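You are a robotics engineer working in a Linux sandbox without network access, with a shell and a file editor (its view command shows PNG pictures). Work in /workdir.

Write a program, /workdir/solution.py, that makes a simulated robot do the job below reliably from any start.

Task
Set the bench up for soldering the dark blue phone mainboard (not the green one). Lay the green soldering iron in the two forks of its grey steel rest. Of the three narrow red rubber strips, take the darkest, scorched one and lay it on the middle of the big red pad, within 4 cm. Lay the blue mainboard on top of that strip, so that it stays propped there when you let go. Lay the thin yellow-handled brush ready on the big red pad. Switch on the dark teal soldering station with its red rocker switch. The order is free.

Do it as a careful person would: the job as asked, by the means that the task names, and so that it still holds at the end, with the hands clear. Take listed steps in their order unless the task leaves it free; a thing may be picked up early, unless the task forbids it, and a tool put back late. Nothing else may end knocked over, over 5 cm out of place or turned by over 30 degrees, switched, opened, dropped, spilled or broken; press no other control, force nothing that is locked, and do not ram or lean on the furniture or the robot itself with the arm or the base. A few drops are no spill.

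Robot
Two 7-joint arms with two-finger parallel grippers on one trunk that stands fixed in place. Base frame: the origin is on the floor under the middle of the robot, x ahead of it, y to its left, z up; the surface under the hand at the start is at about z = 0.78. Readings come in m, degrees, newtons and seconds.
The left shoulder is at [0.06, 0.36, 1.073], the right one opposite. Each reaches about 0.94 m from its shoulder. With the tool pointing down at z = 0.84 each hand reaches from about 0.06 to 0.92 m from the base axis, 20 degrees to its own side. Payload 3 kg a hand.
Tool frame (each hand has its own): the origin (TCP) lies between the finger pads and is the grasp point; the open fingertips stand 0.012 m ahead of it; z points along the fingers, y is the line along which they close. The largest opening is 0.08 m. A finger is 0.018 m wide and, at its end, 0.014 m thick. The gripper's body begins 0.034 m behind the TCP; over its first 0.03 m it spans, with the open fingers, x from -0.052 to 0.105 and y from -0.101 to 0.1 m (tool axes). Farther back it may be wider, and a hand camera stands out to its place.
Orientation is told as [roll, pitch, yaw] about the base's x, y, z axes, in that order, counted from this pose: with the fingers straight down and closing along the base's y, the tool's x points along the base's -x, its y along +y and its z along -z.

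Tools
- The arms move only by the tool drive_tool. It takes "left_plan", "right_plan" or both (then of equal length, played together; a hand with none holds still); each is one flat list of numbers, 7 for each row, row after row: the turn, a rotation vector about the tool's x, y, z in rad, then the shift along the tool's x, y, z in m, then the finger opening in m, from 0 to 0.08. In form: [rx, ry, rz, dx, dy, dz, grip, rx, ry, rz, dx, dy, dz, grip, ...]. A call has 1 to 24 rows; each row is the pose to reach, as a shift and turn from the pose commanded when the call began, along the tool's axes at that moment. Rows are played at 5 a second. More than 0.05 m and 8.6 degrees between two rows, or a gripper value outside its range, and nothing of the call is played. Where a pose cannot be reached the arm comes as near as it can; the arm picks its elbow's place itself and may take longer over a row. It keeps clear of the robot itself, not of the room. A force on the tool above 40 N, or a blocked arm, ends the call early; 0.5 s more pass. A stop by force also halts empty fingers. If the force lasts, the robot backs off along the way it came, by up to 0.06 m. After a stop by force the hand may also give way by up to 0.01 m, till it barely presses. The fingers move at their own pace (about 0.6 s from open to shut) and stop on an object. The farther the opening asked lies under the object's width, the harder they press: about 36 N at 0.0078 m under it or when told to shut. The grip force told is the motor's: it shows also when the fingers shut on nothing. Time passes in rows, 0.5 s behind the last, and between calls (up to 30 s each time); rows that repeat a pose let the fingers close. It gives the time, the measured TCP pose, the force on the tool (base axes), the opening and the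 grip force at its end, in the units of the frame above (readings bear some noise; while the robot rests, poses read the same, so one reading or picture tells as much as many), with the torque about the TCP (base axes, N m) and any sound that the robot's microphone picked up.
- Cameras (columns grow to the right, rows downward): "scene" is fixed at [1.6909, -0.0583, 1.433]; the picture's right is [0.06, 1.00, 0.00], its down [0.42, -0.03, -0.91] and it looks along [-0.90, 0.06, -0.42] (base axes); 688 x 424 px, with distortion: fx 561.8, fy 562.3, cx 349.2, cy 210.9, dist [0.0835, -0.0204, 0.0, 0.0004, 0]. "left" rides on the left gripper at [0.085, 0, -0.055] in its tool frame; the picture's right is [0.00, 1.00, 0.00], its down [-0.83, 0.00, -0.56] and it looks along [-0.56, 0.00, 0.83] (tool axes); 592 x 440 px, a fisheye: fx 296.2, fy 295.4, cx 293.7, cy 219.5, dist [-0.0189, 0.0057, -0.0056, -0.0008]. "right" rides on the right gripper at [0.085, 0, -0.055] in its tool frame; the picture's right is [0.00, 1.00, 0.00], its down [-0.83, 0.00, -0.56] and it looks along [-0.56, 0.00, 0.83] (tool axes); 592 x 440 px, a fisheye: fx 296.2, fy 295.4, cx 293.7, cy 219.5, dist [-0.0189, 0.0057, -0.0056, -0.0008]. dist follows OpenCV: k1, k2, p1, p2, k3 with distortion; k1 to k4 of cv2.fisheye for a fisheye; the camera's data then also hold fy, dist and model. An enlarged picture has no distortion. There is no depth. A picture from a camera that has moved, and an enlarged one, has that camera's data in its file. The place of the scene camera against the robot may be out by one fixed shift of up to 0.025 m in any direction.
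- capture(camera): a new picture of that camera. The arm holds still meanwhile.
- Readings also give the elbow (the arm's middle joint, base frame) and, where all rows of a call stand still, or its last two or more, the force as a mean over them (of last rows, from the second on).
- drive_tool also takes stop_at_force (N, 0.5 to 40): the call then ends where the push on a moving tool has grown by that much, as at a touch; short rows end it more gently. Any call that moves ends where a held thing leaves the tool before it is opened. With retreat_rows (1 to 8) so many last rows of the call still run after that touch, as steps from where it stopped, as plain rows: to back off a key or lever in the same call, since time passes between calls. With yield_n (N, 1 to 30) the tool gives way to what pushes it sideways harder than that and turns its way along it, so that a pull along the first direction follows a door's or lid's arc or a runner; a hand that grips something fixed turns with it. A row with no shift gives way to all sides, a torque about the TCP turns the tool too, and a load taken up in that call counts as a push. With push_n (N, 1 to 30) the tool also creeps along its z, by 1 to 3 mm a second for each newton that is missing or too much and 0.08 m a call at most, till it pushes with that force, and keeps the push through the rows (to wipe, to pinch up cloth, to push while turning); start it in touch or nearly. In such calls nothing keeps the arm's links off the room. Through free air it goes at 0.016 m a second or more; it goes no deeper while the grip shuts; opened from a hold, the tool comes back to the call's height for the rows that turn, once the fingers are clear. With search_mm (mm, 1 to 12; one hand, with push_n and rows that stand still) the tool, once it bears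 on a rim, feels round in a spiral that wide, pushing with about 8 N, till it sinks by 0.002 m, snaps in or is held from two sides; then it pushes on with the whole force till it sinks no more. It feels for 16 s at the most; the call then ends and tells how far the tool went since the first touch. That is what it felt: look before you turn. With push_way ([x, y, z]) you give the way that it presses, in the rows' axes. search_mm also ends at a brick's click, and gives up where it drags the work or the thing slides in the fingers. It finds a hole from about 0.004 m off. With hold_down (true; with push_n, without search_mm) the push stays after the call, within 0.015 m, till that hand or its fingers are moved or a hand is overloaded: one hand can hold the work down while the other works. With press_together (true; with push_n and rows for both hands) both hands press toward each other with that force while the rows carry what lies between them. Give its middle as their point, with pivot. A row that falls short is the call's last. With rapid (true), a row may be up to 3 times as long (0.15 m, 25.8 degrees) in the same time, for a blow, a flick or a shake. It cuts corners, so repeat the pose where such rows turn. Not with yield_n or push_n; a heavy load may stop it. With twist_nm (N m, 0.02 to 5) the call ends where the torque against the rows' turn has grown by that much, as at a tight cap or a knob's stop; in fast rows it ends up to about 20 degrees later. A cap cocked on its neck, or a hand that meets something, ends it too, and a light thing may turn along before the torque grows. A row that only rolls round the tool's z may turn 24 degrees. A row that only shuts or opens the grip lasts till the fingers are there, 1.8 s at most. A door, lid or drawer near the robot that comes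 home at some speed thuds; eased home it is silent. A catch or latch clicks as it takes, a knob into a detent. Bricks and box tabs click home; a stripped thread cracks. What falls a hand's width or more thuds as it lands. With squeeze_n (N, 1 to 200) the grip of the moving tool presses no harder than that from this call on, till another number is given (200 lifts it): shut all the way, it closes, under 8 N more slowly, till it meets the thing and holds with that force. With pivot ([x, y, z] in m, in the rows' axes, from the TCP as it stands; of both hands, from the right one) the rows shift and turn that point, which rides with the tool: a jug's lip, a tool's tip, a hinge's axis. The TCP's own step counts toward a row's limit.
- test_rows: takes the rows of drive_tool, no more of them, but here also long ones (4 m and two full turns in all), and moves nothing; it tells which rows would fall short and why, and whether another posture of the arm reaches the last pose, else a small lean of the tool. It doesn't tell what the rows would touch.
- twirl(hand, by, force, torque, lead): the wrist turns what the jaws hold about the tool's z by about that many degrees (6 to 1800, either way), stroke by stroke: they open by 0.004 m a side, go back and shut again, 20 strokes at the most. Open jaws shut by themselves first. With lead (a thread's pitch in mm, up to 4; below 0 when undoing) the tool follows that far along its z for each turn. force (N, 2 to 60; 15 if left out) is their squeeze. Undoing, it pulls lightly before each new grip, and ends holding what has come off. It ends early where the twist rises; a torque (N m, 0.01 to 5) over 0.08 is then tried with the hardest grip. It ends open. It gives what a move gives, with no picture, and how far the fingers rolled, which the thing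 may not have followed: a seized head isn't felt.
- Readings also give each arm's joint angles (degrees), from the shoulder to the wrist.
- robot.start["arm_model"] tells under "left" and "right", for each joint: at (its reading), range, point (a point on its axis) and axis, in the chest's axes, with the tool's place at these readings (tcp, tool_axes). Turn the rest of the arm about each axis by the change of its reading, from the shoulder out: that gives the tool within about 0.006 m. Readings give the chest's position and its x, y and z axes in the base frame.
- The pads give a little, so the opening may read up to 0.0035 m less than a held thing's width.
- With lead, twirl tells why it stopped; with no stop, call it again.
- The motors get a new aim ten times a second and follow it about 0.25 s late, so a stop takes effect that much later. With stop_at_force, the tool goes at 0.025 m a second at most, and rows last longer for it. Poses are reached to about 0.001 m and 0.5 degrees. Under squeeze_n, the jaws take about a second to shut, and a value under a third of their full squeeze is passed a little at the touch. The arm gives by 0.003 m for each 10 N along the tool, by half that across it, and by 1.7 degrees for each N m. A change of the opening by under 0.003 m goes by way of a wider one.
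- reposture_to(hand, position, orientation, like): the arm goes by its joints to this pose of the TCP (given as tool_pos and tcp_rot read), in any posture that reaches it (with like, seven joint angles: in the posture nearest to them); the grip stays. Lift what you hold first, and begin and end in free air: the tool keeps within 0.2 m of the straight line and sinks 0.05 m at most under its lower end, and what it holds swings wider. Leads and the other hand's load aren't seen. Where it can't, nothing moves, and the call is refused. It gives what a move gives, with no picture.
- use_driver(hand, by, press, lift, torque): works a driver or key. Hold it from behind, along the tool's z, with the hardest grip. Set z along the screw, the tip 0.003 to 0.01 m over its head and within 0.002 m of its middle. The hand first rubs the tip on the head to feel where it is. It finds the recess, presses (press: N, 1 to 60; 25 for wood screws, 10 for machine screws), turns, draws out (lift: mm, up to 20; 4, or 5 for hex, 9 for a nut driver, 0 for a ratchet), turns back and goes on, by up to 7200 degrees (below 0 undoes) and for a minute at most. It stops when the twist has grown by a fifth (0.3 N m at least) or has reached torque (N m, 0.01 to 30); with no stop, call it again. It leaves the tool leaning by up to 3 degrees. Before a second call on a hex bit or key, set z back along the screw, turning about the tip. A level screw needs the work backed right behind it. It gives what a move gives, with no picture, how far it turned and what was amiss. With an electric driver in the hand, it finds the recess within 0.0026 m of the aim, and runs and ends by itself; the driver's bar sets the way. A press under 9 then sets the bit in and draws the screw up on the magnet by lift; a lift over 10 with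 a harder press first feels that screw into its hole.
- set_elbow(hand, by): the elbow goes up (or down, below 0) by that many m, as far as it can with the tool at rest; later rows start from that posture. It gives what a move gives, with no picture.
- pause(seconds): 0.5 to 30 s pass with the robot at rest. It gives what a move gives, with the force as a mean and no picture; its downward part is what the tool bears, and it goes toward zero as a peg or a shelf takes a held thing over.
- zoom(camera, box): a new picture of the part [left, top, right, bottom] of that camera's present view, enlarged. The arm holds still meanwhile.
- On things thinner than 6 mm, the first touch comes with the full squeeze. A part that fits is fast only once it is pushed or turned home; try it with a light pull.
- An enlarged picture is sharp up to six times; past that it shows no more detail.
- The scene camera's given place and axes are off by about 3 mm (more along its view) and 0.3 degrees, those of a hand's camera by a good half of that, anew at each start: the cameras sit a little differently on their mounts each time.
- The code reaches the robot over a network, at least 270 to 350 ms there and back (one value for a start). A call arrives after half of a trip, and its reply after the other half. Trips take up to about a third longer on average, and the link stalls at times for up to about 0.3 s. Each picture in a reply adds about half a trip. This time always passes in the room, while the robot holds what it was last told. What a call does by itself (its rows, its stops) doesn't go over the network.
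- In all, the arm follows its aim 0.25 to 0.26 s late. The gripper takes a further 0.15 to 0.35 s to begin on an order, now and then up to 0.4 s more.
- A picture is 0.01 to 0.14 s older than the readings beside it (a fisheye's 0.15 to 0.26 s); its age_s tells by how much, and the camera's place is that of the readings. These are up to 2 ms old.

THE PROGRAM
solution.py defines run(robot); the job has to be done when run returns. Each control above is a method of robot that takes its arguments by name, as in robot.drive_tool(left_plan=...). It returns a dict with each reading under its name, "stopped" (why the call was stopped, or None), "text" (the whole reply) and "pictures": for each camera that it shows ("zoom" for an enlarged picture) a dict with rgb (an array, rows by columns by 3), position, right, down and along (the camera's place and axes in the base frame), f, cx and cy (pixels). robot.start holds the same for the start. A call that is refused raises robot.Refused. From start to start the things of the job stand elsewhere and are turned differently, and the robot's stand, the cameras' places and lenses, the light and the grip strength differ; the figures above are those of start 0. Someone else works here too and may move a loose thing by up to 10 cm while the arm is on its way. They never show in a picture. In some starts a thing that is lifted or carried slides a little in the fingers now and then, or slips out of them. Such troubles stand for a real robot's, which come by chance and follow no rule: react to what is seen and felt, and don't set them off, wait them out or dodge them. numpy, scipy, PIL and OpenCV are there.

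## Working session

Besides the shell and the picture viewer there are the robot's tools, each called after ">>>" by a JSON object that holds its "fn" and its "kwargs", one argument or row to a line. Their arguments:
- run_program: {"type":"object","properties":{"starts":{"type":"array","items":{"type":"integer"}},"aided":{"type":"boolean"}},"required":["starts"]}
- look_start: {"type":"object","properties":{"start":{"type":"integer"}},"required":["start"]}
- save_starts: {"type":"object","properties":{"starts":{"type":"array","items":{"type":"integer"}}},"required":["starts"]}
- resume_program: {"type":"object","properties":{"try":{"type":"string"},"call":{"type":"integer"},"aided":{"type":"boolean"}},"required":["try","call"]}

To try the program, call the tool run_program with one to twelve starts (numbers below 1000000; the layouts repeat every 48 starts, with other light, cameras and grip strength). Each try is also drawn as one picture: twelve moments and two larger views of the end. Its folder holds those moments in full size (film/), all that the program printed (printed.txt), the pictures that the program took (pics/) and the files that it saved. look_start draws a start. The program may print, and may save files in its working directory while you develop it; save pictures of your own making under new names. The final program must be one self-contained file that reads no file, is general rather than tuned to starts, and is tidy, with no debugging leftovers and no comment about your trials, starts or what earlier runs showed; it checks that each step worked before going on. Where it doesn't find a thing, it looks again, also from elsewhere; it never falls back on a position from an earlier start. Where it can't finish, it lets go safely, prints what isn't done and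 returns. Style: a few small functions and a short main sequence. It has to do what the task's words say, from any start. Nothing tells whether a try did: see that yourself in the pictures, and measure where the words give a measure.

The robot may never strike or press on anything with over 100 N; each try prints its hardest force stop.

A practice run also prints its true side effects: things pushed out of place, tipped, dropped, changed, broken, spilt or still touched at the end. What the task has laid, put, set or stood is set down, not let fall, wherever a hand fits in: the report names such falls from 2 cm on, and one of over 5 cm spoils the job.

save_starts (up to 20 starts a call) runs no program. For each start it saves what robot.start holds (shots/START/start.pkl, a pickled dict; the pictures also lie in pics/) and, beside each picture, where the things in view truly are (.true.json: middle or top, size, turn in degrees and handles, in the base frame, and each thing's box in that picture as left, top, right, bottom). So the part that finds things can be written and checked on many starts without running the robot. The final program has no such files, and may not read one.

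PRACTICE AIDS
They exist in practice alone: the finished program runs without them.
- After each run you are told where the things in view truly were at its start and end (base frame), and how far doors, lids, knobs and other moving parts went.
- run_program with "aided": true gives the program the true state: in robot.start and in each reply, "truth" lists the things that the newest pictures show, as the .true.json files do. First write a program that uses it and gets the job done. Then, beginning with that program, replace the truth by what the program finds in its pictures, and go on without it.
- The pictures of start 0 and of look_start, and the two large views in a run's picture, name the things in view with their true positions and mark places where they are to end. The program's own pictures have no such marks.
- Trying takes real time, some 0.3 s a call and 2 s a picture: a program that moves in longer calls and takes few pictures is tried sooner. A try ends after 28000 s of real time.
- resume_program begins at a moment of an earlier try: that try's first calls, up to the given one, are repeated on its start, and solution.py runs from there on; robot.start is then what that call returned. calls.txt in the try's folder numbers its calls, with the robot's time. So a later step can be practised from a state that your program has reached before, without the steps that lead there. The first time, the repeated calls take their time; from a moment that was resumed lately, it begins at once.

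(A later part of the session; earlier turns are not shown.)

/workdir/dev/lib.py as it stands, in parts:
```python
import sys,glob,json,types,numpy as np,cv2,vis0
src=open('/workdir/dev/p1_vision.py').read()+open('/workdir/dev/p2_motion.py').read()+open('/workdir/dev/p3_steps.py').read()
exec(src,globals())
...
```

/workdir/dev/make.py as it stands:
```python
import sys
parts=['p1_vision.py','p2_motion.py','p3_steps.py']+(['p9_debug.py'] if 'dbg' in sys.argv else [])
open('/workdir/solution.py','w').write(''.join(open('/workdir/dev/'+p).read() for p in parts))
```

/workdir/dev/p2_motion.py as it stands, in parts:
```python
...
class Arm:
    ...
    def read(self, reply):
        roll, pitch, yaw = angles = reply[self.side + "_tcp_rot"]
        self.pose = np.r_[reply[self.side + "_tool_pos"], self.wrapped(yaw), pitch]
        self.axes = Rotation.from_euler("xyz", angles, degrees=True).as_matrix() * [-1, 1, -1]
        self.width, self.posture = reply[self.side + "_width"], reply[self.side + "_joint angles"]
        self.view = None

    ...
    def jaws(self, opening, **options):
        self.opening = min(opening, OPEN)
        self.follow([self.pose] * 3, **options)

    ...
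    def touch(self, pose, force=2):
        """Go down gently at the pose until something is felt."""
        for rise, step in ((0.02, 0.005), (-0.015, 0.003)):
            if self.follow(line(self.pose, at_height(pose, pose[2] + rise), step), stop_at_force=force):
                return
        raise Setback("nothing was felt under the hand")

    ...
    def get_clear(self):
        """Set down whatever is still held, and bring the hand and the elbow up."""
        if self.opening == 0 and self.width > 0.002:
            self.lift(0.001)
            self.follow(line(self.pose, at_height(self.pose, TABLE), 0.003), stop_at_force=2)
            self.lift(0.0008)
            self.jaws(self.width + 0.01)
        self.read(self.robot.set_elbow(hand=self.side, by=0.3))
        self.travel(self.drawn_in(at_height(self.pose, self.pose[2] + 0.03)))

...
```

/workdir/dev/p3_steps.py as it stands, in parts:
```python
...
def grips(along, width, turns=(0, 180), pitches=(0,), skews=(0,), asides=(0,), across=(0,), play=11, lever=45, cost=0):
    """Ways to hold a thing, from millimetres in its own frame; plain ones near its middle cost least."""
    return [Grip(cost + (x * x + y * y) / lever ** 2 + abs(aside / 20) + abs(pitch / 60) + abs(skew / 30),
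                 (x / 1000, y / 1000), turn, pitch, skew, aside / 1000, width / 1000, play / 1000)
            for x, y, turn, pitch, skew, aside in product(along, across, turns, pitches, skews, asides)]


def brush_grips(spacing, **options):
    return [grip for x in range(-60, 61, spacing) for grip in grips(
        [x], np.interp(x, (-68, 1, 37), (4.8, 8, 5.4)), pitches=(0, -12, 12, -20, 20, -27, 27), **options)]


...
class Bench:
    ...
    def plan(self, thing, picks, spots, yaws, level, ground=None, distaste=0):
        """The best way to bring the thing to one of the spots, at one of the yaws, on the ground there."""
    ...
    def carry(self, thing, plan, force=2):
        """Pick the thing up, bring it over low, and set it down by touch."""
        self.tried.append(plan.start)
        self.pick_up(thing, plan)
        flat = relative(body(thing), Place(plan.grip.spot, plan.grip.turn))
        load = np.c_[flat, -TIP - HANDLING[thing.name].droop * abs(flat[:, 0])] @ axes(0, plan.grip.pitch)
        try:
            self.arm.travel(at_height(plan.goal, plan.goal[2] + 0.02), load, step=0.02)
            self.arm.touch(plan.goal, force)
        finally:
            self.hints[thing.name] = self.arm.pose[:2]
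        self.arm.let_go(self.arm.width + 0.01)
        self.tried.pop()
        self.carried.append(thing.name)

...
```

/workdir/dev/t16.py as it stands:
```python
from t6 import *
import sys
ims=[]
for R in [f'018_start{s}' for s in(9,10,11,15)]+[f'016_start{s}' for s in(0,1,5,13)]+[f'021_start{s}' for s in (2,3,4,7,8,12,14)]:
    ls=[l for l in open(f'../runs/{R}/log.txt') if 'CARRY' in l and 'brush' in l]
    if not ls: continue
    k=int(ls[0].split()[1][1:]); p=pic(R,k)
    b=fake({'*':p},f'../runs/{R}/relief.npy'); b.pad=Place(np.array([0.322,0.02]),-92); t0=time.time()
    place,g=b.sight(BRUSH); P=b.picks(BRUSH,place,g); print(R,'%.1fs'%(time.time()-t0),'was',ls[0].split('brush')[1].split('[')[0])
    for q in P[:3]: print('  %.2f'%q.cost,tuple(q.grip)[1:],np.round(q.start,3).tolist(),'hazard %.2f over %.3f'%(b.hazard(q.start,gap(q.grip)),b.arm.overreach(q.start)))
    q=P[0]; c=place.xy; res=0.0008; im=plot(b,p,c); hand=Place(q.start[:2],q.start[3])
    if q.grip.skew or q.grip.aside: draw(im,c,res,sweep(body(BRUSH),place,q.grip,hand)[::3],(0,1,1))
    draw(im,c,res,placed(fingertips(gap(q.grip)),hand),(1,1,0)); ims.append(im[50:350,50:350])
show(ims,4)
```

View /workdir/pics/a.png

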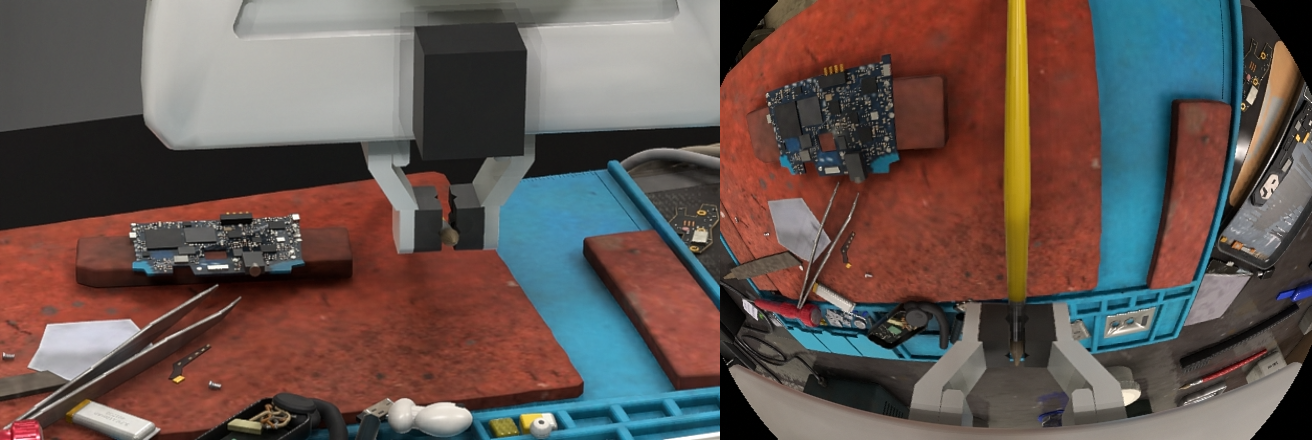

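```bash
cd /workdir && python - <<'E'
p='dev/p3_steps.py'; s=open(p).read()
s=s.replace('''            self.arm.touch(plan.goal, force)
        finally:''','''            for _ in range(4):  # a touch far too high is not yet the ground taking the thing over
                self.arm.touch(plan.goal, force)
                if self.arm.pose[2] < plan.goal[2] + 0.006:
                    break
        finally:''')
s=s.replace('''def brush_grips(spacing, **options):
    return [grip for x in range(-60, 61, spacing) for grip in grips(
        [x], np.interp(x, (-68, 1, 37), (4.8, 8, 5.4)), pitches=(0, -12, 12, -20, 20, -27, 27), **options)]
''','''def brush_grips(spacing, cost=0, **options):
    """The brush tapers, and it droops when held far from its middle."""
    return [grip for x in range(-60, 61, spacing) for grip in grips(
        [x], np.interp(x, (-68, 1, 37), (4.8, 8, 5.4)), pitches=(0, -12, 12, -20, 20, -27, 27),
        cost=cost + 0.7 * (abs(x) > 30), **options)]
''')
open(p,'w').write(s)
p='dev/p2_motion.py'; s=open(p).read()
s=s.replace('''            self.jaws(self.width + 0.01)
        self.read(self.robot.set_elbow''','''            self.jaws(self.width + 0.006)
        self.read(self.robot.set_elbow''')
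open(p,'w').write(s)
E
cd dev && sed -i "s/for R in \[f'018_start{s}' for s in(9,10,11,15)\].*:/for R in [f'018_start{s}' for s in(9,11)]+[f'016_start{s}' for s in(5,)]+[f'021_start{s}' for s in (3,4,8,12)]+[f'023_start{s}' for s in (4,8,13,17,18,19)]:/" t16.py && python t16.py | grep -A1 "^0" | grep -v "^--" | sed 's/np.float64(\(0\.[0-9]\{4\}\)[0-9]*)/\1/' | cut -c1-140
```

```text
018_start9 7.0s was  4.75 ((0.03, 0.0), 0, 0, 45, 0, 0.007) 
  4.74 ((0.0, 0.0), 0, 0, -30, 0.0, 0.0079, 0.011) [0.84, 0.427, 0.792, -104.0, 0.0] hazard 3.50 over 0.000
018_start11 8.5s was  11.68 ((0.06, 0.0), 0, 20, 0, -0.012, 0.007) 
  11.15 ((0.06, 0.0), 0, 20, 0, -0.012, 0.0054, 0.011) [0.748, 0.459, 0.794, -1.0, 20.0] hazard 6.50 over 0.000
016_start5 8.0s was  2.63 ((0.0, 0.0), 0, 24, 45, 0.007) 
  5.09 ((0.012, 0.0), 180, -27, -15, -0.024, 0.0072, 0.011) [0.88, 0.299, 0.795, -66.0, -27.0] hazard 1.79 over 0.004
021_start3 7.4s was  7.83 ((0.048, 0.0), 0, -12, 30, 0.0, 0.007) 
  9.10 ((0.0, 0.0), 0, 0, 30, -0.012, 0.0079, 0.011) [0.829, 0.52, 0.792, -21.0, 0.0] hazard 3.84 over 0.001
021_start4 5.7s was  3.89 ((-0.006, 0.0), 0, 0, 0, 0.0, 0.007) 
  2.57 ((-0.018, 0.0), 0, 0, 0, 0.0, 0.0071, 0.003) [0.645, 0.318, 0.792, -88.0, 0.0] hazard 0.09 over 0.000
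021_start8 6.6s was  4.40 ((0.06, 0.0), 0, 0, 0, 0.0, 0.007) 
  3.13 ((0.024, 0.0), 0, 27, 0, 0.0, 0.0063, 0.003) [0.696, 0.225, 0.795, -88.0, 27.0] hazard 0.07 over 0.000
021_start12 6.0s was  4.37 ((0.024, 0.0), 0, 12, 0, 0.0, 0.007) 
  3.02 ((0.024, 0.0), 0, 12, 0, 0.0, 0.0063, 0.003) [0.698, 0.276, 0.794, -88.0, 12.0] hazard 0.21 over 0.000
023_start4 8.3s was  3.35 ((0.048, 0.0), 0, 0, 0, 0.0, 0.0054, 0.003) 
  3.28 ((0.042, 0.0), 0, 20, 0, 0.0, 0.0054, 0.003) [0.644, 0.261, 0.794, -88.0, 20.0] hazard 0.00 over 0.000
023_start8 5.8s was  3.42 ((0.048, 0.0), 0, 0, 0, 0.0, 0.0054, 0.003) 
  3.06 ((0.042, 0.0), 0, 12, 0, 0.0, 0.0054, 0.003) [0.696, 0.208, 0.794, -88.0, 12.0] hazard 0.05 over 0.000
023_start13 8.3s was  4.33 ((0.006, 0.0), 0, 12, 15, 0.0, 0.0076, 0.011) 
  3.67 ((0.006, 0.0), 0, 12, 15, 0.0, 0.0076, 0.011) [0.855, 0.324, 0.794, 103.0, 12.0] hazard 1.22 over 0.002
023_start17 6.9s was  2.80 ((-0.006, 0.0), 180, -12, 0, 0.0, 0.0077, 0.011) 
  2.03 ((-0.006, 0.0), 0, 12, 0, 0.0, 0.0076, 0.011) [0.757, 0.193, 0.794, 83.0, 12.0] hazard 1.63 over 0.000
023_start18 7.1s was  3.44 ((0.036, 0.0), 0, 20, 0, 0.0, 0.0055, 0.003) 
  3.08 ((0.03, 0.0), 0, 27, 0, 0.0, 0.0059, 0.003) [0.647, 0.22, 0.795, -88.0, 27.0] hazard 0.04 over 0.000
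023_start19 8.5s was  3.49 ((0.042, 0.0), 0, 12, 0, 0.0, 0.0054, 0.003) 
  3.52 ((0.042, 0.0), 0, 20, 0, 0.0, 0.0054, 0.003) [0.697, 0.209, 0.794, -88.0, 20.0] hazard 0.38 over 0.000
```

```bash
cd /workdir && python dev/make.py dbg
```

```text
(no output)
```

>>> {"fn": "run_program", "kwargs": {
  "starts": [51,53,57,59,20,21,22,23,24,25,26,27]
}}

```text
start 51: the program ran to its end; ended at 446 s after 161 calls; force stops 0; side effects: none; picture: runs/025_start51/film.png
truly, at the start (base frame, m): soldering iron middle [0.321, 0.053, 0.795], turned -101.0 degrees; iron rest top [0.347, -0.105, 0.804], turned -90.0 degrees; scorched rubber block middle [0.409, 0.245, 0.787], turned 0.0 degrees; red soldering pad middle [0.372, 0.12, 0.785], turned -92.0 degrees; blue phone mainboard middle [0.396, 0.2, 0.79], turned 91.0 degrees; yellow flux brush middle [0.835, 0.531, 0.784], turned -51.0 degrees; soldering station switch middle [0.606, -0.068, 0.83], turned to -12.0 degrees (shut -12.0, open 12.0); charger switch middle [0.54, 0.625, 0.987], turned to -12.0 degrees (shut -12.0, open 12.0); tan supply lead middle [0.415, 0.428, 0.845]; white supply lead middle [0.401, 0.43, 0.844]; beige supply lead middle [0.409, 0.438, 0.84]; board brush middle [0.591, 0.389, 0.786], turned -82.0 degrees; temperature dial middle [0.614, -0.017, 0.839], turned to 120.0 degrees (shut 0.0, open 240.0); red supply lead middle [0.388, 0.44, 0.832]; flux jar lid middle [0.6, 0.24, 0.801], turned -90.0 degrees; black jack adapter middle [0.492, 0.364, 0.783], turned -98.0 degrees
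truly, at the end (base frame, m): soldering iron middle [0.343, -0.092, 0.811], turned -91.0 degrees; iron rest top [0.347, -0.105, 0.804], turned -90.0 degrees; scorched rubber block middle [0.344, 0.109, 0.792], turned 69.0 degrees; red soldering pad middle [0.372, 0.12, 0.785], turned -92.0 degrees; blue phone mainboard middle [0.339, 0.102, 0.798], turned 161.0 degrees; yellow flux brush middle [0.368, 0.211, 0.792], turned -1.0 degrees; soldering station switch middle [0.606, -0.068, 0.83], turned to 12.0 degrees (shut -12.0, open 12.0); white earbud middle [0.47, 0.169, 0.791], turned -102.0 degrees; white ear tip middle [0.482, 0.202, 0.789], turned -87.0 degrees; earbud cell middle [0.475, 0.204, 0.785], turned -101.0 degrees; earpiece speaker middle [0.457, 0.156, 0.789], turned -66.0 degrees; taped sensor middle [0.475, 0.192, 0.785], turned -94.0 degrees; long rubber block middle [0.417, 0.275, 0.787], turned 0.0 degrees; plastic pry stick middle [0.477, 0.143, 0.79], turned -28.0 degrees; large shield can middle [0.505, 0.209, 0.784], turned -75.0 degrees; silicone work mat middle [0.414, 0.134, 0.784], turned -92.0 degrees
truly, parts that move: soldering station switch turns from -12 (shut) to 12 (open) degrees: -12 at the start, -12 to 12 on the way, 12 at the end; charger switch turns from -12 (shut) to 12 (open) degrees: -12 at the start, -12 to -12 on the way, -12 at the end; temperature dial turns from 0 (shut) to 240 (open) degrees: 120 at the start, 120 to 120 on the way, 120 at the end; curing box lid turns from 0 (shut) to 100 (open) degrees: -0 at the start, -0 to -0 on the way, -0 at the end; right mat lid turns from 0 (shut) to 130 (open) degrees: -0 at the start, -0 to -0 on the way, -0 at the end; middle mat lid turns from 0 (shut) to 130 (open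) degrees: -0 at the start, -0 to -0 on the way, -0 at the end; curing box button slides from 0 (shut) to 2 (open) mm: -0 at the start, -0 to -0 on the way, -0 at the end; fan rotor turns from 0 (shut) to 360 (open) degrees: -0 at the start, -0 to -0 on the way, -0 at the end
strip_on_pad: a finger came down on something at the scorched strip
The bench is set up.

start 53: the program ran to its end; ended at 419 s after 156 calls; force stops 1, the hardest at 40 N; side effects: none; picture: runs/025_start53/film.png
truly, at the start (base frame, m): soldering iron middle [0.371, -0.047, 0.795], turned -101.0 degrees; iron rest top [0.397, -0.205, 0.804], turned -90.0 degrees; scorched rubber block middle [0.459, 0.145, 0.787], turned 0.0 degrees; red soldering pad middle [0.422, 0.02, 0.785], turned -92.0 degrees; blue phone mainboard middle [0.413, 0.099, 0.79], turned 153.0 degrees; yellow flux brush middle [0.909, 0.301, 0.784], turned 129.0 degrees; soldering station switch middle [0.656, -0.168, 0.83], turned to -12.0 degrees (shut -12.0, open 12.0); flux jar lid middle [0.65, 0.14, 0.801], turned -90.0 degrees; flux jar middle [0.65, 0.14, 0.791], turned -90.0 degrees; solder mask jar lid middle [0.76, 0.185, 0.805], turned -90.0 degrees; board brush middle [0.641, 0.289, 0.786], turned -82.0 degrees; charger switch middle [0.59, 0.525, 0.987], turned to -12.0 degrees (shut -12.0, open 12.0); tan supply lead middle [0.465, 0.328, 0.845]; broken display piece middle [0.548, 0.225, 0.781], turned 0.0 degrees; camera bracket middle [0.556, 0.151, 0.784], turned -92.0 degrees; white supply lead middle [0.451, 0.33, 0.844]
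truly, at the end (base frame, m): soldering iron middle [0.393, -0.192, 0.811], turned -91.0 degrees; iron rest top [0.397, -0.206, 0.804], turned -90.0 degrees; scorched rubber block middle [0.394, 0.027, 0.792], turned -91.0 degrees; red soldering pad middle [0.422, 0.02, 0.785], turned -92.0 degrees; blue phone mainboard middle [0.391, 0.027, 0.798], turned 90.0 degrees; yellow flux brush middle [0.423, 0.112, 0.792], turned 178.0 degrees; soldering station switch middle [0.656, -0.168, 0.83], turned to 12.0 degrees (shut -12.0, open 12.0); white earbud middle [0.52, 0.069, 0.791], turned -102.0 degrees; white ear tip middle [0.532, 0.102, 0.789], turned -87.0 degrees; earbud cell middle [0.525, 0.104, 0.785], turned -101.0 degrees; taped sensor middle [0.525, 0.092, 0.785], turned -94.0 degrees; earpiece speaker middle [0.507, 0.056, 0.789], turned -66.0 degrees; long rubber block middle [0.467, 0.175, 0.787], turned 0.0 degrees; plastic pry stick middle [0.527, 0.043, 0.79], turned -28.0 degrees; large shield can middle [0.555, 0.109, 0.784], turned -75.0 degrees; square lithium cell middle [0.553, 0.069, 0.785], turned -70.0 degrees
truly, parts that move: soldering station switch turns from -12 (shut) to 12 (open) degrees: -12 at the start, -12 to 12 on the way, 12 at the end; charger switch turns from -12 (shut) to 12 (open) degrees: -12 at the start, -12 to -12 on the way, -12 at the end; temperature dial turns from 0 (shut) to 240 (open) degrees: 120 at the start, 120 to 120 on the way, 120 at the end; middle mat lid turns from 0 (shut) to 130 (open) degrees: -0 at the start, -0 to -0 on the way, -0 at the end; right mat lid turns from 0 (shut) to 130 (open) degrees: -0 at the start, -0 to -0 on the way, -0 at the end; tweezers arm turns from 0 (shut) to 5 (open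) degrees: -0 at the start, -0 to -0 on the way, -0 at the end; curing box lid turns from 0 (shut) to 100 (open) degrees: -0 at the start, -0 to -0 on the way, -0 at the end; earbud case lid turns from 0 (shut) to 105 (open) degrees: -0 at the start, -0 to -0 on the way, -0 at the end
The bench is set up.

start 57: the program ran to its end; ended at 509 s after 189 calls; force stops 0; side effects: none; picture: runs/025_start57/film.png
truly, at the start (base frame, m): soldering iron middle [0.321, -0.047, 0.795], turned -101.0 degrees; iron rest top [0.347, -0.205, 0.804], turned -90.0 degrees; scorched rubber block middle [0.409, 0.145, 0.787], turned 0.0 degrees; red soldering pad middle [0.372, 0.02, 0.785], turned -92.0 degrees; blue phone mainboard middle [0.402, 0.091, 0.79], turned 31.0 degrees; yellow flux brush middle [0.838, 0.425, 0.784], turned -74.0 degrees; soldering station switch middle [0.606, -0.168, 0.83], turned to -12.0 degrees (shut -12.0, open 12.0); tan supply lead middle [0.415, 0.328, 0.845]; charger switch middle [0.54, 0.525, 0.987], turned to -12.0 degrees (shut -12.0, open 12.0); white supply lead middle [0.401, 0.33, 0.844]; beige supply lead middle [0.409, 0.338, 0.84]; red supply lead middle [0.388, 0.34, 0.832]; black jack adapter middle [0.492, 0.264, 0.783], turned -98.0 degrees; broken display piece middle [0.498, 0.225, 0.781], turned 0.0 degrees; board brush middle [0.591, 0.289, 0.786], turned -82.0 degrees; flux jar lid middle [0.6, 0.14, 0.801], turned -90.0 degrees
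truly, at the end (base frame, m): soldering iron middle [0.343, -0.191, 0.811], turned -89.0 degrees; iron rest top [0.347, -0.205, 0.804], turned -90.0 degrees; scorched rubber block middle [0.343, 0.028, 0.792], turned -82.0 degrees; red soldering pad middle [0.372, 0.019, 0.785], turned -92.0 degrees; blue phone mainboard middle [0.341, 0.027, 0.798], turned -81.0 degrees; yellow flux brush middle [0.379, 0.076, 0.792], turned -31.0 degrees; soldering station switch middle [0.606, -0.168, 0.83], turned to 11.8 degrees (shut -12.0, open 12.0); earpiece speaker middle [0.457, 0.055, 0.789], turned -65.0 degrees; white earbud middle [0.47, 0.069, 0.791], turned -102.0 degrees; tiny screw middle [0.427, 0.007, 0.789], turned -120.0 degrees; key flex strip middle [0.408, 0.002, 0.788], turned -42.0 degrees; silicone work mat middle [0.415, 0.034, 0.784], turned -92.0 degrees; plastic pry stick middle [0.477, 0.043, 0.79], turned -28.0 degrees; opened neckband module middle [0.478, 0.015, 0.791], turned -57.0 degrees; tweezers arm middle [0.411, -0.028, 0.793], turned to -0.0 degrees (shut 0.0, open 5.0); curved tweezers middle [0.412, -0.019, 0.792], turned -56.0 degrees
truly, parts that move: soldering station switch turns from -12 (shut) to 12 (open) degrees: -12 at the start, -12 to 11.8 on the way, 11.8 at the end; charger switch turns from -12 (shut) to 12 (open) degrees: -12 at the start, -12 to -12 on the way, -12 at the end; temperature dial turns from 0 (shut) to 240 (open) degrees: 120 at the start, 120 to 120 on the way, 120 at the end; middle mat lid turns from 0 (shut) to 130 (open) degrees: -0 at the start, -0 to -0 on the way, -0 at the end; right mat lid turns from 0 (shut) to 130 (open) degrees: -0 at the start, -0 to -0 on the way, -0 at the end; left mat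 lid turns from 0 (shut) to 130 (open) degrees: -0 at the start, -0 to -0 on the way, -0 at the end; curing box lid turns from 0 (shut) to 100 (open) degrees: -0 at the start, -0 to -0 on the way, -0 at the end; tweezers arm turns from 0 (shut) to 5 (open) degrees: -0 at the start, -0 to -0 on the way, -0 at the end
brush_on_pad: the fingers did not close well on the yellow brush
brush_on_pad: stopped in row 1 (left hand): the held thing left the tool; the commanded pose is now the measured one
The bench is set up.

start 59: the program ran to its end; ended at 572 s after 209 calls; force stops 0; side effects: none; picture: runs/025_start59/film.png
truly, at the start (base frame, m): soldering iron middle [0.271, -0.047, 0.795], turned -101.0 degrees; iron rest top [0.297, -0.205, 0.804], turned -90.0 degrees; scorched rubber block middle [0.359, 0.145, 0.787], turned 0.0 degrees; red soldering pad middle [0.322, 0.02, 0.785], turned -92.0 degrees; blue phone mainboard middle [0.375, 0.093, 0.79], turned -178.0 degrees; yellow flux brush middle [0.69, 0.472, 0.784], turned -1.0 degrees; soldering station switch middle [0.556, -0.168, 0.83], turned to -12.0 degrees (shut -12.0, open 12.0); fan rotor middle [0.535, -0.43, 0.847], turned to -0.0 degrees (shut 0.0, open 360.0); flux jar lid middle [0.55, 0.14, 0.801], turned -90.0 degrees; fume fan middle [0.52, -0.43, 0.842], turned -90.0 degrees; flux jar middle [0.55, 0.14, 0.791], turned -90.0 degrees; camera bracket middle [0.456, 0.151, 0.784], turned -92.0 degrees; white ear tip middle [0.432, 0.102, 0.789], turned -87.0 degrees; large shield can middle [0.455, 0.109, 0.784], turned -75.0 degrees; earbud cell middle [0.425, 0.104, 0.785], turned -101.0 degrees; broken display piece middle [0.448, 0.225, 0.781],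 turned 0.0 degrees
truly, at the end (base frame, m): soldering iron middle [0.297, -0.191, 0.811], turned -89.0 degrees; iron rest top [0.297, -0.205, 0.804], turned -90.0 degrees; scorched rubber block middle [0.293, 0.019, 0.792], turned 70.0 degrees; red soldering pad middle [0.322, 0.019, 0.785], turned -92.0 degrees; blue phone mainboard middle [0.291, 0.02, 0.798], turned 70.0 degrees; yellow flux brush middle [0.323, 0.097, 0.792], turned -2.0 degrees; soldering station switch middle [0.556, -0.168, 0.83], turned to 12.0 degrees (shut -12.0, open 12.0); long rubber block middle [0.367, 0.175, 0.787], turned 0.0 degrees; white ear tip middle [0.432, 0.102, 0.789], turned -87.0 degrees; earbud cell middle [0.425, 0.104, 0.785], turned -100.0 degrees; white earbud middle [0.42, 0.069, 0.791], turned -102.0 degrees; taped sensor middle [0.425, 0.092, 0.785], turned -94.0 degrees; earpiece speaker middle [0.407, 0.055, 0.789], turned -65.0 degrees; large shield can middle [0.455, 0.109, 0.784], turned -75.0 degrees; camera bracket middle [0.456, 0.151, 0.784], turned -92.0 degrees; plastic pry stick middle [0.427, 0.043, 0.79], turned -28.0 degrees
truly, parts that move: soldering station switch turns from -12 (shut) to 12 (open) degrees: -12 at the start, -12 to 12 on the way, 12 at the end; fan rotor turns from 0 (shut) to 360 (open) degrees: -0 at the start, -0 to -0 on the way, -0 at the end; temperature dial turns from 0 (shut) to 240 (open) degrees: 120 at the start, 120 to 120 on the way, 120 at the end; right mat lid turns from 0 (shut) to 130 (open) degrees: -0 at the start, -0 to -0 on the way, -0 at the end; middle mat lid turns from 0 (shut) to 130 (open) degrees: -0 at the start, -0 to -0 on the way, -0 at the end; left mat lid turns from 0 (shut) to 130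 (open) degrees: -0 at the start, -0 to -0 on the way, -0 at the end; curing box lid turns from 0 (shut) to 100 (open) degrees: -0 at the start, -0 to -0 on the way, -0 at the end; tweezers arm turns from 0 (shut) to 5 (open) degrees: -0 at the start, -0 to -0 on the way, -0 at the end
brush_on_pad: stopped in row 12 (left hand): the held thing left the tool; the commanded pose is now the measured one
brush_on_pad: the fingers did not close well on the yellow brush
The bench is set up.

start 20: the program ran to its end; ended at 441 s after 171 calls; force stops 0; side effects: none; picture: runs/025_start20/film.png
truly, at the start (base frame, m): soldering iron middle [0.321, -0.097, 0.795], turned -101.0 degrees; iron rest top [0.347, -0.255, 0.804], turned -90.0 degrees; scorched rubber block middle [0.409, 0.095, 0.787], turned 0.0 degrees; red soldering pad middle [0.372, -0.03, 0.785], turned -92.0 degrees; blue phone mainboard middle [0.338, 0.045, 0.79], turned -169.0 degrees; yellow flux brush middle [0.645, 0.25, 0.784], turned -88.0 degrees; soldering station switch middle [0.606, -0.218, 0.83], turned to -12.0 degrees (shut -12.0, open 12.0); charger switch middle [0.54, 0.475, 0.987], turned to -12.0 degrees (shut -12.0, open 12.0); solder mask jar lid middle [0.71, 0.135, 0.805], turned -90.0 degrees; flux jar lid middle [0.6, 0.09, 0.801], turned -90.0 degrees; curing box lid middle [0.434, -0.321, 0.815], turned to -0.0 degrees (shut 0.0, open 100.0); board brush middle [0.591, 0.239, 0.786], turned -82.0 degrees; solder mask jar middle [0.71, 0.135, 0.793], turned -90.0 degrees; red mask brush middle [0.672, 0.25, 0.784], turned -88.0 degrees; alcohol dispenser middle [0.72, 0.34, 0.822], turned -85.0 degrees; flux jar middle [0.6, 0.09, 0.791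], turned -90.0 degrees
truly, at the end (base frame, m): soldering iron middle [0.347, -0.24, 0.811], turned -89.0 degrees; iron rest top [0.347, -0.255, 0.804], turned -90.0 degrees; scorched rubber block middle [0.345, -0.019, 0.792], turned -91.0 degrees; red soldering pad middle [0.372, -0.03, 0.785], turned -92.0 degrees; blue phone mainboard middle [0.345, -0.015, 0.798], turned 90.0 degrees; yellow flux brush middle [0.371, 0.062, 0.792], turned 179.0 degrees; soldering station switch middle [0.606, -0.218, 0.83], turned to 11.9 degrees (shut -12.0, open 12.0); white earbud middle [0.47, 0.019, 0.791], turned -102.0 degrees; white ear tip middle [0.482, 0.052, 0.789], turned -87.0 degrees; earbud cell middle [0.475, 0.054, 0.785], turned -101.0 degrees; earpiece speaker middle [0.457, 0.006, 0.789], turned -66.0 degrees; taped sensor middle [0.475, 0.042, 0.785], turned -94.0 degrees; long rubber block middle [0.417, 0.125, 0.787], turned 0.0 degrees; plastic pry stick middle [0.477, -0.007, 0.79], turned -28.0 degrees; large shield can middle [0.505, 0.059, 0.784], turned -75.0 degrees; square lithium cell middle [0.503, 0.019, 0.785], turned -70.0 degrees
truly, parts that move: soldering station switch turns from -12 (shut) to 12 (open) degrees: -12 at the start, -12 to 11.9 on the way, 11.9 at the end; charger switch turns from -12 (shut) to 12 (open) degrees: -12 at the start, -12 to -12 on the way, -12 at the end; curing box lid turns from 0 (shut) to 100 (open) degrees: -0 at the start, -0 to -0 on the way, -0 at the end; temperature dial turns from 0 (shut) to 240 (open) degrees: 120 at the start, 120 to 120 on the way, 120 at the end; left mat lid turns from 0 (shut) to 130 (open) degrees: -0 at the start, -0 to -0 on the way, -0 at the end; middle mat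 lid turns from 0 (shut) to 130 (open) degrees: -0 at the start, -0 to -0 on the way, -0 at the end; right mat lid turns from 0 (shut) to 130 (open) degrees: -0 at the start, -0 to -0 on the way, -0 at the end; tweezers arm turns from 0 (shut) to 5 (open) degrees: -0 at the start, -0 to -0 on the way, -0 at the end
The bench is set up.

start 21: the program ran to its end; ended at 423 s after 167 calls; force stops 0; side effects: driver red was pushed out of place; picture: runs/025_start21/film.png
truly, at the start (base frame, m): soldering iron middle [0.321, 0.003, 0.795], turned -101.0 degrees; iron rest top [0.347, -0.155, 0.804], turned -90.0 degrees; scorched rubber block middle [0.409, 0.195, 0.787], turned 0.0 degrees; red soldering pad middle [0.372, 0.07, 0.785], turned -92.0 degrees; blue phone mainboard middle [0.406, 0.13, 0.79], turned 94.0 degrees; yellow flux brush middle [0.645, 0.35, 0.784], turned -88.0 degrees; soldering station switch middle [0.606, -0.118, 0.83], turned to -12.0 degrees (shut -12.0, open 12.0); flux jar lid middle [0.6, 0.19, 0.801], turned -90.0 degrees; flux jar middle [0.6, 0.19, 0.791], turned -90.0 degrees; solder mask jar lid middle [0.71, 0.235, 0.805], turned -90.0 degrees; temperature dial middle [0.614, -0.067, 0.839], turned to 120.0 degrees (shut 0.0, open 240.0); board brush middle [0.591, 0.339, 0.786], turned -82.0 degrees; camera bracket middle [0.506, 0.201, 0.784], turned -92.0 degrees; broken display piece middle [0.498, 0.275, 0.781], turned 0.0 degrees; solder mask jar middle [0.71, 0.235, 0.793], turned -90.0 degrees; tan supply lead middle [0.415, 0.378, 0.845]
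truly, at the end (base frame, m): soldering iron middle [0.344, -0.141, 0.811], turned -91.0 degrees; iron rest top [0.347, -0.155, 0.804], turned -90.0 degrees; scorched rubber block middle [0.345, 0.069, 0.792], turned -81.0 degrees; red soldering pad middle [0.372, 0.067, 0.785], turned -91.0 degrees; blue phone mainboard middle [0.344, 0.068, 0.798], turned 98.0 degrees; yellow flux brush middle [0.374, 0.148, 0.792], turned -172.0 degrees; soldering station switch middle [0.606, -0.118, 0.83], turned to 11.9 degrees (shut -12.0, open 12.0); long rubber block middle [0.417, 0.225, 0.787], turned 0.0 degrees; white ear tip middle [0.482, 0.152, 0.789], turned -87.0 degrees; earbud cell middle [0.475, 0.154, 0.785], turned -100.0 degrees; white earbud middle [0.47, 0.119, 0.791], turned -102.0 degrees; taped sensor middle [0.475, 0.142, 0.785], turned -94.0 degrees; earpiece speaker middle [0.457, 0.105, 0.789], turned -64.0 degrees; camera bracket middle [0.506, 0.2, 0.784], turned -92.0 degrees; large shield can middle [0.505, 0.159, 0.784], turned -75.0 degrees; plastic pry stick middle [0.477, 0.093, 0.79], turned -28.0 degrees
truly, parts that move: soldering station switch turns from -12 (shut) to 12 (open) degrees: -12 at the start, -12 to 12 on the way, 11.9 at the end; temperature dial turns from 0 (shut) to 240 (open) degrees: 120 at the start, 120 to 120 on the way, 120 at the end; right mat lid turns from 0 (shut) to 130 (open) degrees: -0 at the start, -0 to -0 on the way, -0 at the end; middle mat lid turns from 0 (shut) to 130 (open) degrees: -0 at the start, -0 to -0 on the way, -0 at the end; curing box lid turns from 0 (shut) to 100 (open) degrees: -0 at the start, -0 to -0 on the way, -0 at the end; tweezers arm turns from 0 (shut) to 5 (open) degrees: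 -0 at the start, -0 to -0 on the way, -0 at the end; charger switch turns from -12 (shut) to 12 (open) degrees: -12 at the start, -12 to -12 on the way, -12 at the end; curing box button slides from 0 (shut) to 2 (open) mm: -0 at the start, -0 to -0 on the way, -0 at the end
brush_on_pad: the fingers did not close well on the yellow brush
The bench is set up.

start 22: the program ran to its end; ended at 337 s after 130 calls; force stops 0; side effects: none; picture: runs/025_start22/film.png
truly, at the start (base frame, m): soldering iron middle [0.321, -0.047, 0.795], turned -101.0 degrees; iron rest top [0.347, -0.205, 0.804], turned -90.0 degrees; scorched rubber block middle [0.409, 0.145, 0.787], turned 0.0 degrees; red soldering pad middle [0.372, 0.02, 0.785], turned -92.0 degrees; blue phone mainboard middle [0.422, 0.098, 0.79], turned -9.0 degrees; yellow flux brush middle [0.768, 0.17, 0.784], turned 79.0 degrees; soldering station switch middle [0.606, -0.168, 0.83], turned to -12.0 degrees (shut -12.0, open 12.0); tan supply lead middle [0.415, 0.328, 0.845]; white supply lead middle [0.401, 0.33, 0.844]; beige supply lead middle [0.409, 0.338, 0.84]; flux jar lid middle [0.6, 0.14, 0.801], turned -90.0 degrees; camera bracket middle [0.506, 0.151, 0.784], turned -92.0 degrees; broken display piece middle [0.498, 0.225, 0.781], turned 0.0 degrees; red supply lead middle [0.388, 0.34, 0.832]; black jack adapter middle [0.492, 0.264, 0.783], turned -98.0 degrees; long rubber block middle [0.417, 0.175, 0.787], turned 0.0 degrees
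truly, at the end (base frame, m): soldering iron middle [0.342, -0.192, 0.811], turned -90.0 degrees; iron rest top [0.347, -0.205, 0.804], turned -90.0 degrees; scorched rubber block middle [0.343, 0.028, 0.792], turned -92.0 degrees; red soldering pad middle [0.372, 0.02, 0.785], turned -92.0 degrees; blue phone mainboard middle [0.342, 0.03, 0.798], turned -2.0 degrees; yellow flux brush middle [0.371, 0.098, 0.792], turned 168.0 degrees; soldering station switch middle [0.606, -0.168, 0.83], turned to 11.9 degrees (shut -12.0, open 12.0); long rubber block middle [0.417, 0.175, 0.787], turned 0.0 degrees; white ear tip middle [0.482, 0.102, 0.789], turned -87.0 degrees; earbud cell middle [0.475, 0.104, 0.785], turned -101.0 degrees; white earbud middle [0.47, 0.069, 0.791], turned -102.0 degrees; taped sensor middle [0.475, 0.092, 0.785], turned -94.0 degrees; earpiece speaker middle [0.457, 0.056, 0.789], turned -66.0 degrees; camera bracket middle [0.506, 0.151, 0.784], turned -92.0 degrees; large shield can middle [0.505, 0.109, 0.784], turned -75.0 degrees; charging board middle [0.353, 0.214, 0.781], turned -28.0 degrees
truly, parts that move: soldering station switch turns from -12 (shut) to 12 (open) degrees: -12 at the start, -12 to 12 on the way, 11.9 at the end; temperature dial turns from 0 (shut) to 240 (open) degrees: 120 at the start, 120 to 120 on the way, 120 at the end; middle mat lid turns from 0 (shut) to 130 (open) degrees: -0 at the start, -0 to -0 on the way, -0 at the end; right mat lid turns from 0 (shut) to 130 (open) degrees: -0 at the start, -0 to -0 on the way, -0 at the end; left mat lid turns from 0 (shut) to 130 (open) degrees: -0 at the start, -0 to -0 on the way, -0 at the end; curing box lid turns from 0 (shut) to 100 (open) degrees: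 -0 at the start, -0 to -0 on the way, -0 at the end; tweezers arm turns from 0 (shut) to 5 (open) degrees: -0 at the start, -0 to -0 on the way, -0 at the end; charger switch turns from -12 (shut) to 12 (open) degrees: -12 at the start, -12 to -12 on the way, -12 at the end
The bench is set up.

start 23: the program ran to its end; ended at 439 s after 165 calls; force stops 0; side effects: none; picture: runs/025_start23/film.png
truly, at the start (base frame, m): soldering iron middle [0.271, -0.047, 0.795], turned -101.0 degrees; iron rest top [0.297, -0.205, 0.804], turned -90.0 degrees; scorched rubber block middle [0.359, 0.145, 0.787], turned 0.0 degrees; red soldering pad middle [0.322, 0.02, 0.785], turned -92.0 degrees; blue phone mainboard middle [0.278, 0.1, 0.79], turned 12.0 degrees; yellow flux brush middle [0.595, 0.3, 0.784], turned -88.0 degrees; soldering station switch middle [0.556, -0.168, 0.83], turned to -12.0 degrees (shut -12.0, open 12.0); tan supply lead middle [0.365, 0.328, 0.845]; white supply lead middle [0.351, 0.33, 0.844]; flux jar lid middle [0.55, 0.14, 0.801], turned -90.0 degrees; beige supply lead middle [0.359, 0.338, 0.84]; charger switch middle [0.49, 0.525, 0.987], turned to -12.0 degrees (shut -12.0, open 12.0); board brush middle [0.541, 0.289, 0.786], turned -82.0 degrees; broken display piece middle [0.448, 0.225, 0.781], turned 0.0 degrees; black jack adapter middle [0.442, 0.264, 0.783], turned -98.0 degrees; flux jar middle [0.55, 0.14, 0.791], turned -90.0 degrees
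truly, at the end (base frame, m): soldering iron middle [0.294, -0.192, 0.811], turned -90.0 degrees; iron rest top [0.297, -0.205, 0.804], turned -90.0 degrees; scorched rubber block middle [0.295, 0.029, 0.792], turned -91.0 degrees; red soldering pad middle [0.322, 0.02, 0.785], turned -92.0 degrees; blue phone mainboard middle [0.295, 0.035, 0.798], turned -92.0 degrees; yellow flux brush middle [0.322, 0.107, 0.792], turned -2.0 degrees; soldering station switch middle [0.556, -0.168, 0.83], turned to 12.0 degrees (shut -12.0, open 12.0); long rubber block middle [0.367, 0.175, 0.787], turned 0.0 degrees; white ear tip middle [0.432, 0.102, 0.789], turned -87.0 degrees; earbud cell middle [0.425, 0.104, 0.785], turned -101.0 degrees; white earbud middle [0.42, 0.069, 0.791], turned -102.0 degrees; taped sensor middle [0.425, 0.092, 0.785], turned -94.0 degrees; earpiece speaker middle [0.407, 0.056, 0.789], turned -66.0 degrees; camera bracket middle [0.456, 0.151, 0.784], turned -92.0 degrees; large shield can middle [0.455, 0.109, 0.784], turned -75.0 degrees; plastic pry stick middle [0.427, 0.043, 0.79], turned -28.0 degrees
truly, parts that move: soldering station switch turns from -12 (shut) to 12 (open) degrees: -12 at the start, -12 to 12 on the way, 12 at the end; charger switch turns from -12 (shut) to 12 (open) degrees: -12 at the start, -12 to -12 on the way, -12 at the end; temperature dial turns from 0 (shut) to 240 (open) degrees: 120 at the start, 120 to 120 on the way, 120 at the end; middle mat lid turns from 0 (shut) to 130 (open) degrees: -0 at the start, -0 to -0 on the way, -0 at the end; right mat lid turns from 0 (shut) to 130 (open) degrees: -0 at the start, -0 to -0 on the way, -0 at the end; left mat lid turns from 0 (shut) to 130 (open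) degrees: -0 at the start, -0 to -0 on the way, -0 at the end; tweezers arm turns from 0 (shut) to 5 (open) degrees: -0 at the start, -0 to -0 on the way, -0 at the end; curing box lid turns from 0 (shut) to 100 (open) degrees: -0 at the start, -0 to -0 on the way, -0 at the end
The bench is set up.

start 24: the program ran to its end; ended at 455 s after 174 calls; force stops 0; side effects: none; picture: runs/025_start24/film.png
truly, at the start (base frame, m): soldering iron middle [0.321, -0.047, 0.795], turned -101.0 degrees; iron rest top [0.347, -0.205, 0.804], turned -90.0 degrees; scorched rubber block middle [0.409, 0.145, 0.787], turned 0.0 degrees; red soldering pad middle [0.372, 0.02, 0.785], turned -92.0 degrees; blue phone mainboard middle [0.326, 0.102, 0.79], turned -86.0 degrees; yellow flux brush middle [0.639, 0.267, 0.784], turned -98.0 degrees; soldering station switch middle [0.606, -0.168, 0.83], turned to -12.0 degrees (shut -12.0, open 12.0); curing box lid middle [0.434, -0.271, 0.815], turned to -0.0 degrees (shut 0.0, open 100.0); temperature dial middle [0.614, -0.117, 0.839], turned to 120.0 degrees (shut 0.0, open 240.0); soldering iron cord middle [0.498, -0.223, 0.784]; fan rotor middle [0.585, -0.43, 0.847], turned to -0.0 degrees (shut 0.0, open 360.0); paper warranty label middle [0.491, -0.188, 0.783], its own corners [[0.495, -0.165, 0.784], [0.472, -0.198, 0.78], [0.488, -0.209, 0.78], [0.511, -0.177, 0.784]], 100% lying open; charger switch middle [0.54, 0.525, 0.987], turned to -12.0 degrees (shut -12.0, open 12.0); curing box button middle [0.417, -0.352, 0.811], slid to -0.0 (shut 0.0, open 0.002); UV curing box middle [0.435, -0.289, 0.795], turned -90.0 degrees; soldering station middle [0.62, -0.135, 0.804], turned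 -90.0 degrees
truly, at the end (base frame, m): soldering iron middle [0.344, -0.192, 0.811], turned -89.0 degrees; iron rest top [0.347, -0.205, 0.804], turned -90.0 degrees; scorched rubber block middle [0.345, 0.029, 0.792], turned -90.0 degrees; red soldering pad middle [0.372, 0.019, 0.785], turned -92.0 degrees; blue phone mainboard middle [0.345, 0.028, 0.798], turned 89.0 degrees; yellow flux brush middle [0.374, 0.114, 0.792], turned -1.0 degrees; soldering station switch middle [0.606, -0.168, 0.83], turned to 11.9 degrees (shut -12.0, open 12.0); white ear tip middle [0.482, 0.102, 0.789], turned -87.0 degrees; white earbud middle [0.47, 0.069, 0.791], turned -102.0 degrees; earbud cell middle [0.475, 0.104, 0.785], turned -101.0 degrees; taped sensor middle [0.475, 0.092, 0.785], turned -94.0 degrees; earpiece speaker middle [0.457, 0.056, 0.789], turned -66.0 degrees; long rubber block middle [0.417, 0.175, 0.787], turned 0.0 degrees; plastic pry stick middle [0.477, 0.043, 0.79], turned -28.0 degrees; large shield can middle [0.505, 0.109, 0.784], turned -75.0 degrees; square lithium cell middle [0.503, 0.068, 0.785], turned -70.0 degrees
truly, parts that move: soldering station switch turns from -12 (shut) to 12 (open) degrees: -12 at the start, -12 to 11.9 on the way, 11.9 at the end; curing box lid turns from 0 (shut) to 100 (open) degrees: -0 at the start, -0 to -0 on the way, -0 at the end; temperature dial turns from 0 (shut) to 240 (open) degrees: 120 at the start, 120 to 120 on the way, 120 at the end; fan rotor turns from 0 (shut) to 360 (open) degrees: -0 at the start, -0 to -0 on the way, -0 at the end; charger switch turns from -12 (shut) to 12 (open) degrees: -12 at the start, -12 to -12 on the way, -12 at the end; curing box button slides from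 0 (shut) to 2 (open) mm: -0 at the start, -0 to -0 on the way, -0 at the end; middle mat lid turns from 0 (shut) to 130 (open) degrees: -0 at the start, -0 to -0 on the way, -0 at the end; right mat lid turns from 0 (shut) to 130 (open) degrees: -0 at the start, -0 to -0 on the way, -0 at the end
board_on_strip: a finger came down on something at the blue mainboard
The bench is set up.

start 25: the program ran to its end; ended at 464 s after 169 calls; force stops 0; side effects: none; picture: runs/025_start25/film.png
truly, at the start (base frame, m): soldering iron middle [0.321, -0.047, 0.795], turned -101.0 degrees; iron rest top [0.347, -0.205, 0.804], turned -90.0 degrees; scorched rubber block middle [0.409, 0.145, 0.787], turned 0.0 degrees; red soldering pad middle [0.372, 0.02, 0.785], turned -92.0 degrees; blue phone mainboard middle [0.335, 0.081, 0.79], turned -170.0 degrees; yellow flux brush middle [0.813, 0.475, 0.784], turned -76.0 degrees; soldering station switch middle [0.606, -0.168, 0.83], turned to -12.0 degrees (shut -12.0, open 12.0); fan rotor middle [0.585, -0.43, 0.847], turned to -0.0 degrees (shut 0.0, open 360.0); fume fan middle [0.57, -0.43, 0.842], turned -90.0 degrees; curing box cord middle [0.607, -0.339, 0.792]; temperature dial middle [0.614, -0.117, 0.839], turned to 120.0 degrees (shut 0.0, open 240.0); soldering station cord middle [0.674, -0.231, 0.799]; curing box plug middle [0.757, -0.335, 0.81], turned -90.0 degrees; curing box lid middle [0.434, -0.271, 0.815], turned to -0.0 degrees (shut 0.0, open 100.0); soldering station plug middle [0.757, -0.245, 0.81], turned -90.0 degrees; fume fan cord middle [0.671, -0.427, 0.799]
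truly, at the end (base frame, m): soldering iron middle [0.344, -0.19, 0.811], turned -92.0 degrees; iron rest top [0.347, -0.205, 0.804], turned -90.0 degrees; scorched rubber block middle [0.342, 0.023, 0.792], turned -91.0 degrees; red soldering pad middle [0.372, 0.018, 0.785], turned -92.0 degrees; blue phone mainboard middle [0.342, 0.022, 0.798], turned -3.0 degrees; yellow flux brush middle [0.349, 0.093, 0.792], turned 9.0 degrees; soldering station switch middle [0.606, -0.168, 0.83], turned to 11.9 degrees (shut -12.0, open 12.0); long rubber block middle [0.417, 0.175, 0.787], turned 0.0 degrees; white ear tip middle [0.483, 0.101, 0.789], turned -87.0 degrees; earbud cell middle [0.475, 0.104, 0.785], turned -100.0 degrees; white earbud middle [0.47, 0.069, 0.791], turned -102.0 degrees; taped sensor middle [0.475, 0.092, 0.785], turned -94.0 degrees; earpiece speaker middle [0.457, 0.055, 0.789], turned -65.0 degrees; charging board middle [0.353, 0.214, 0.781], turned -28.0 degrees; silicone work mat middle [0.414, 0.034, 0.784], turned -92.0 degrees; loudspeaker module middle [0.396, 0.246, 0.785], turned -28.0 degrees
truly, parts that move: soldering station switch turns from -12 (shut) to 12 (open) degrees: -12 at the start, -12 to 12 on the way, 11.9 at the end; fan rotor turns from 0 (shut) to 360 (open) degrees: -0 at the start, -0 to -0 on the way, -0 at the end; temperature dial turns from 0 (shut) to 240 (open) degrees: 120 at the start, 120 to 120 on the way, 120 at the end; curing box lid turns from 0 (shut) to 100 (open) degrees: -0 at the start, -0 to -0 on the way, -0 at the end; heating plate dial turns from 0 (shut) to 240 (open) degrees: 0 at the start, 0 to 0 on the way, 0 at the end; right mat lid turns from 0 (shut) to 130 (open) degrees: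 -0 at the start, -0 to -0 on the way, -0 at the end; middle mat lid turns from 0 (shut) to 130 (open) degrees: -0 at the start, -0 to -0 on the way, -0 at the end; left mat lid turns from 0 (shut) to 130 (open) degrees: -0 at the start, -0 to -0 on the way, -0 at the end
board_on_strip: the fingers did not close well on the blue mainboard
The bench is set up.

start 26: the program ran to its end; ended at 394 s after 147 calls; force stops 0; side effects: none; picture: runs/025_start26/film.png
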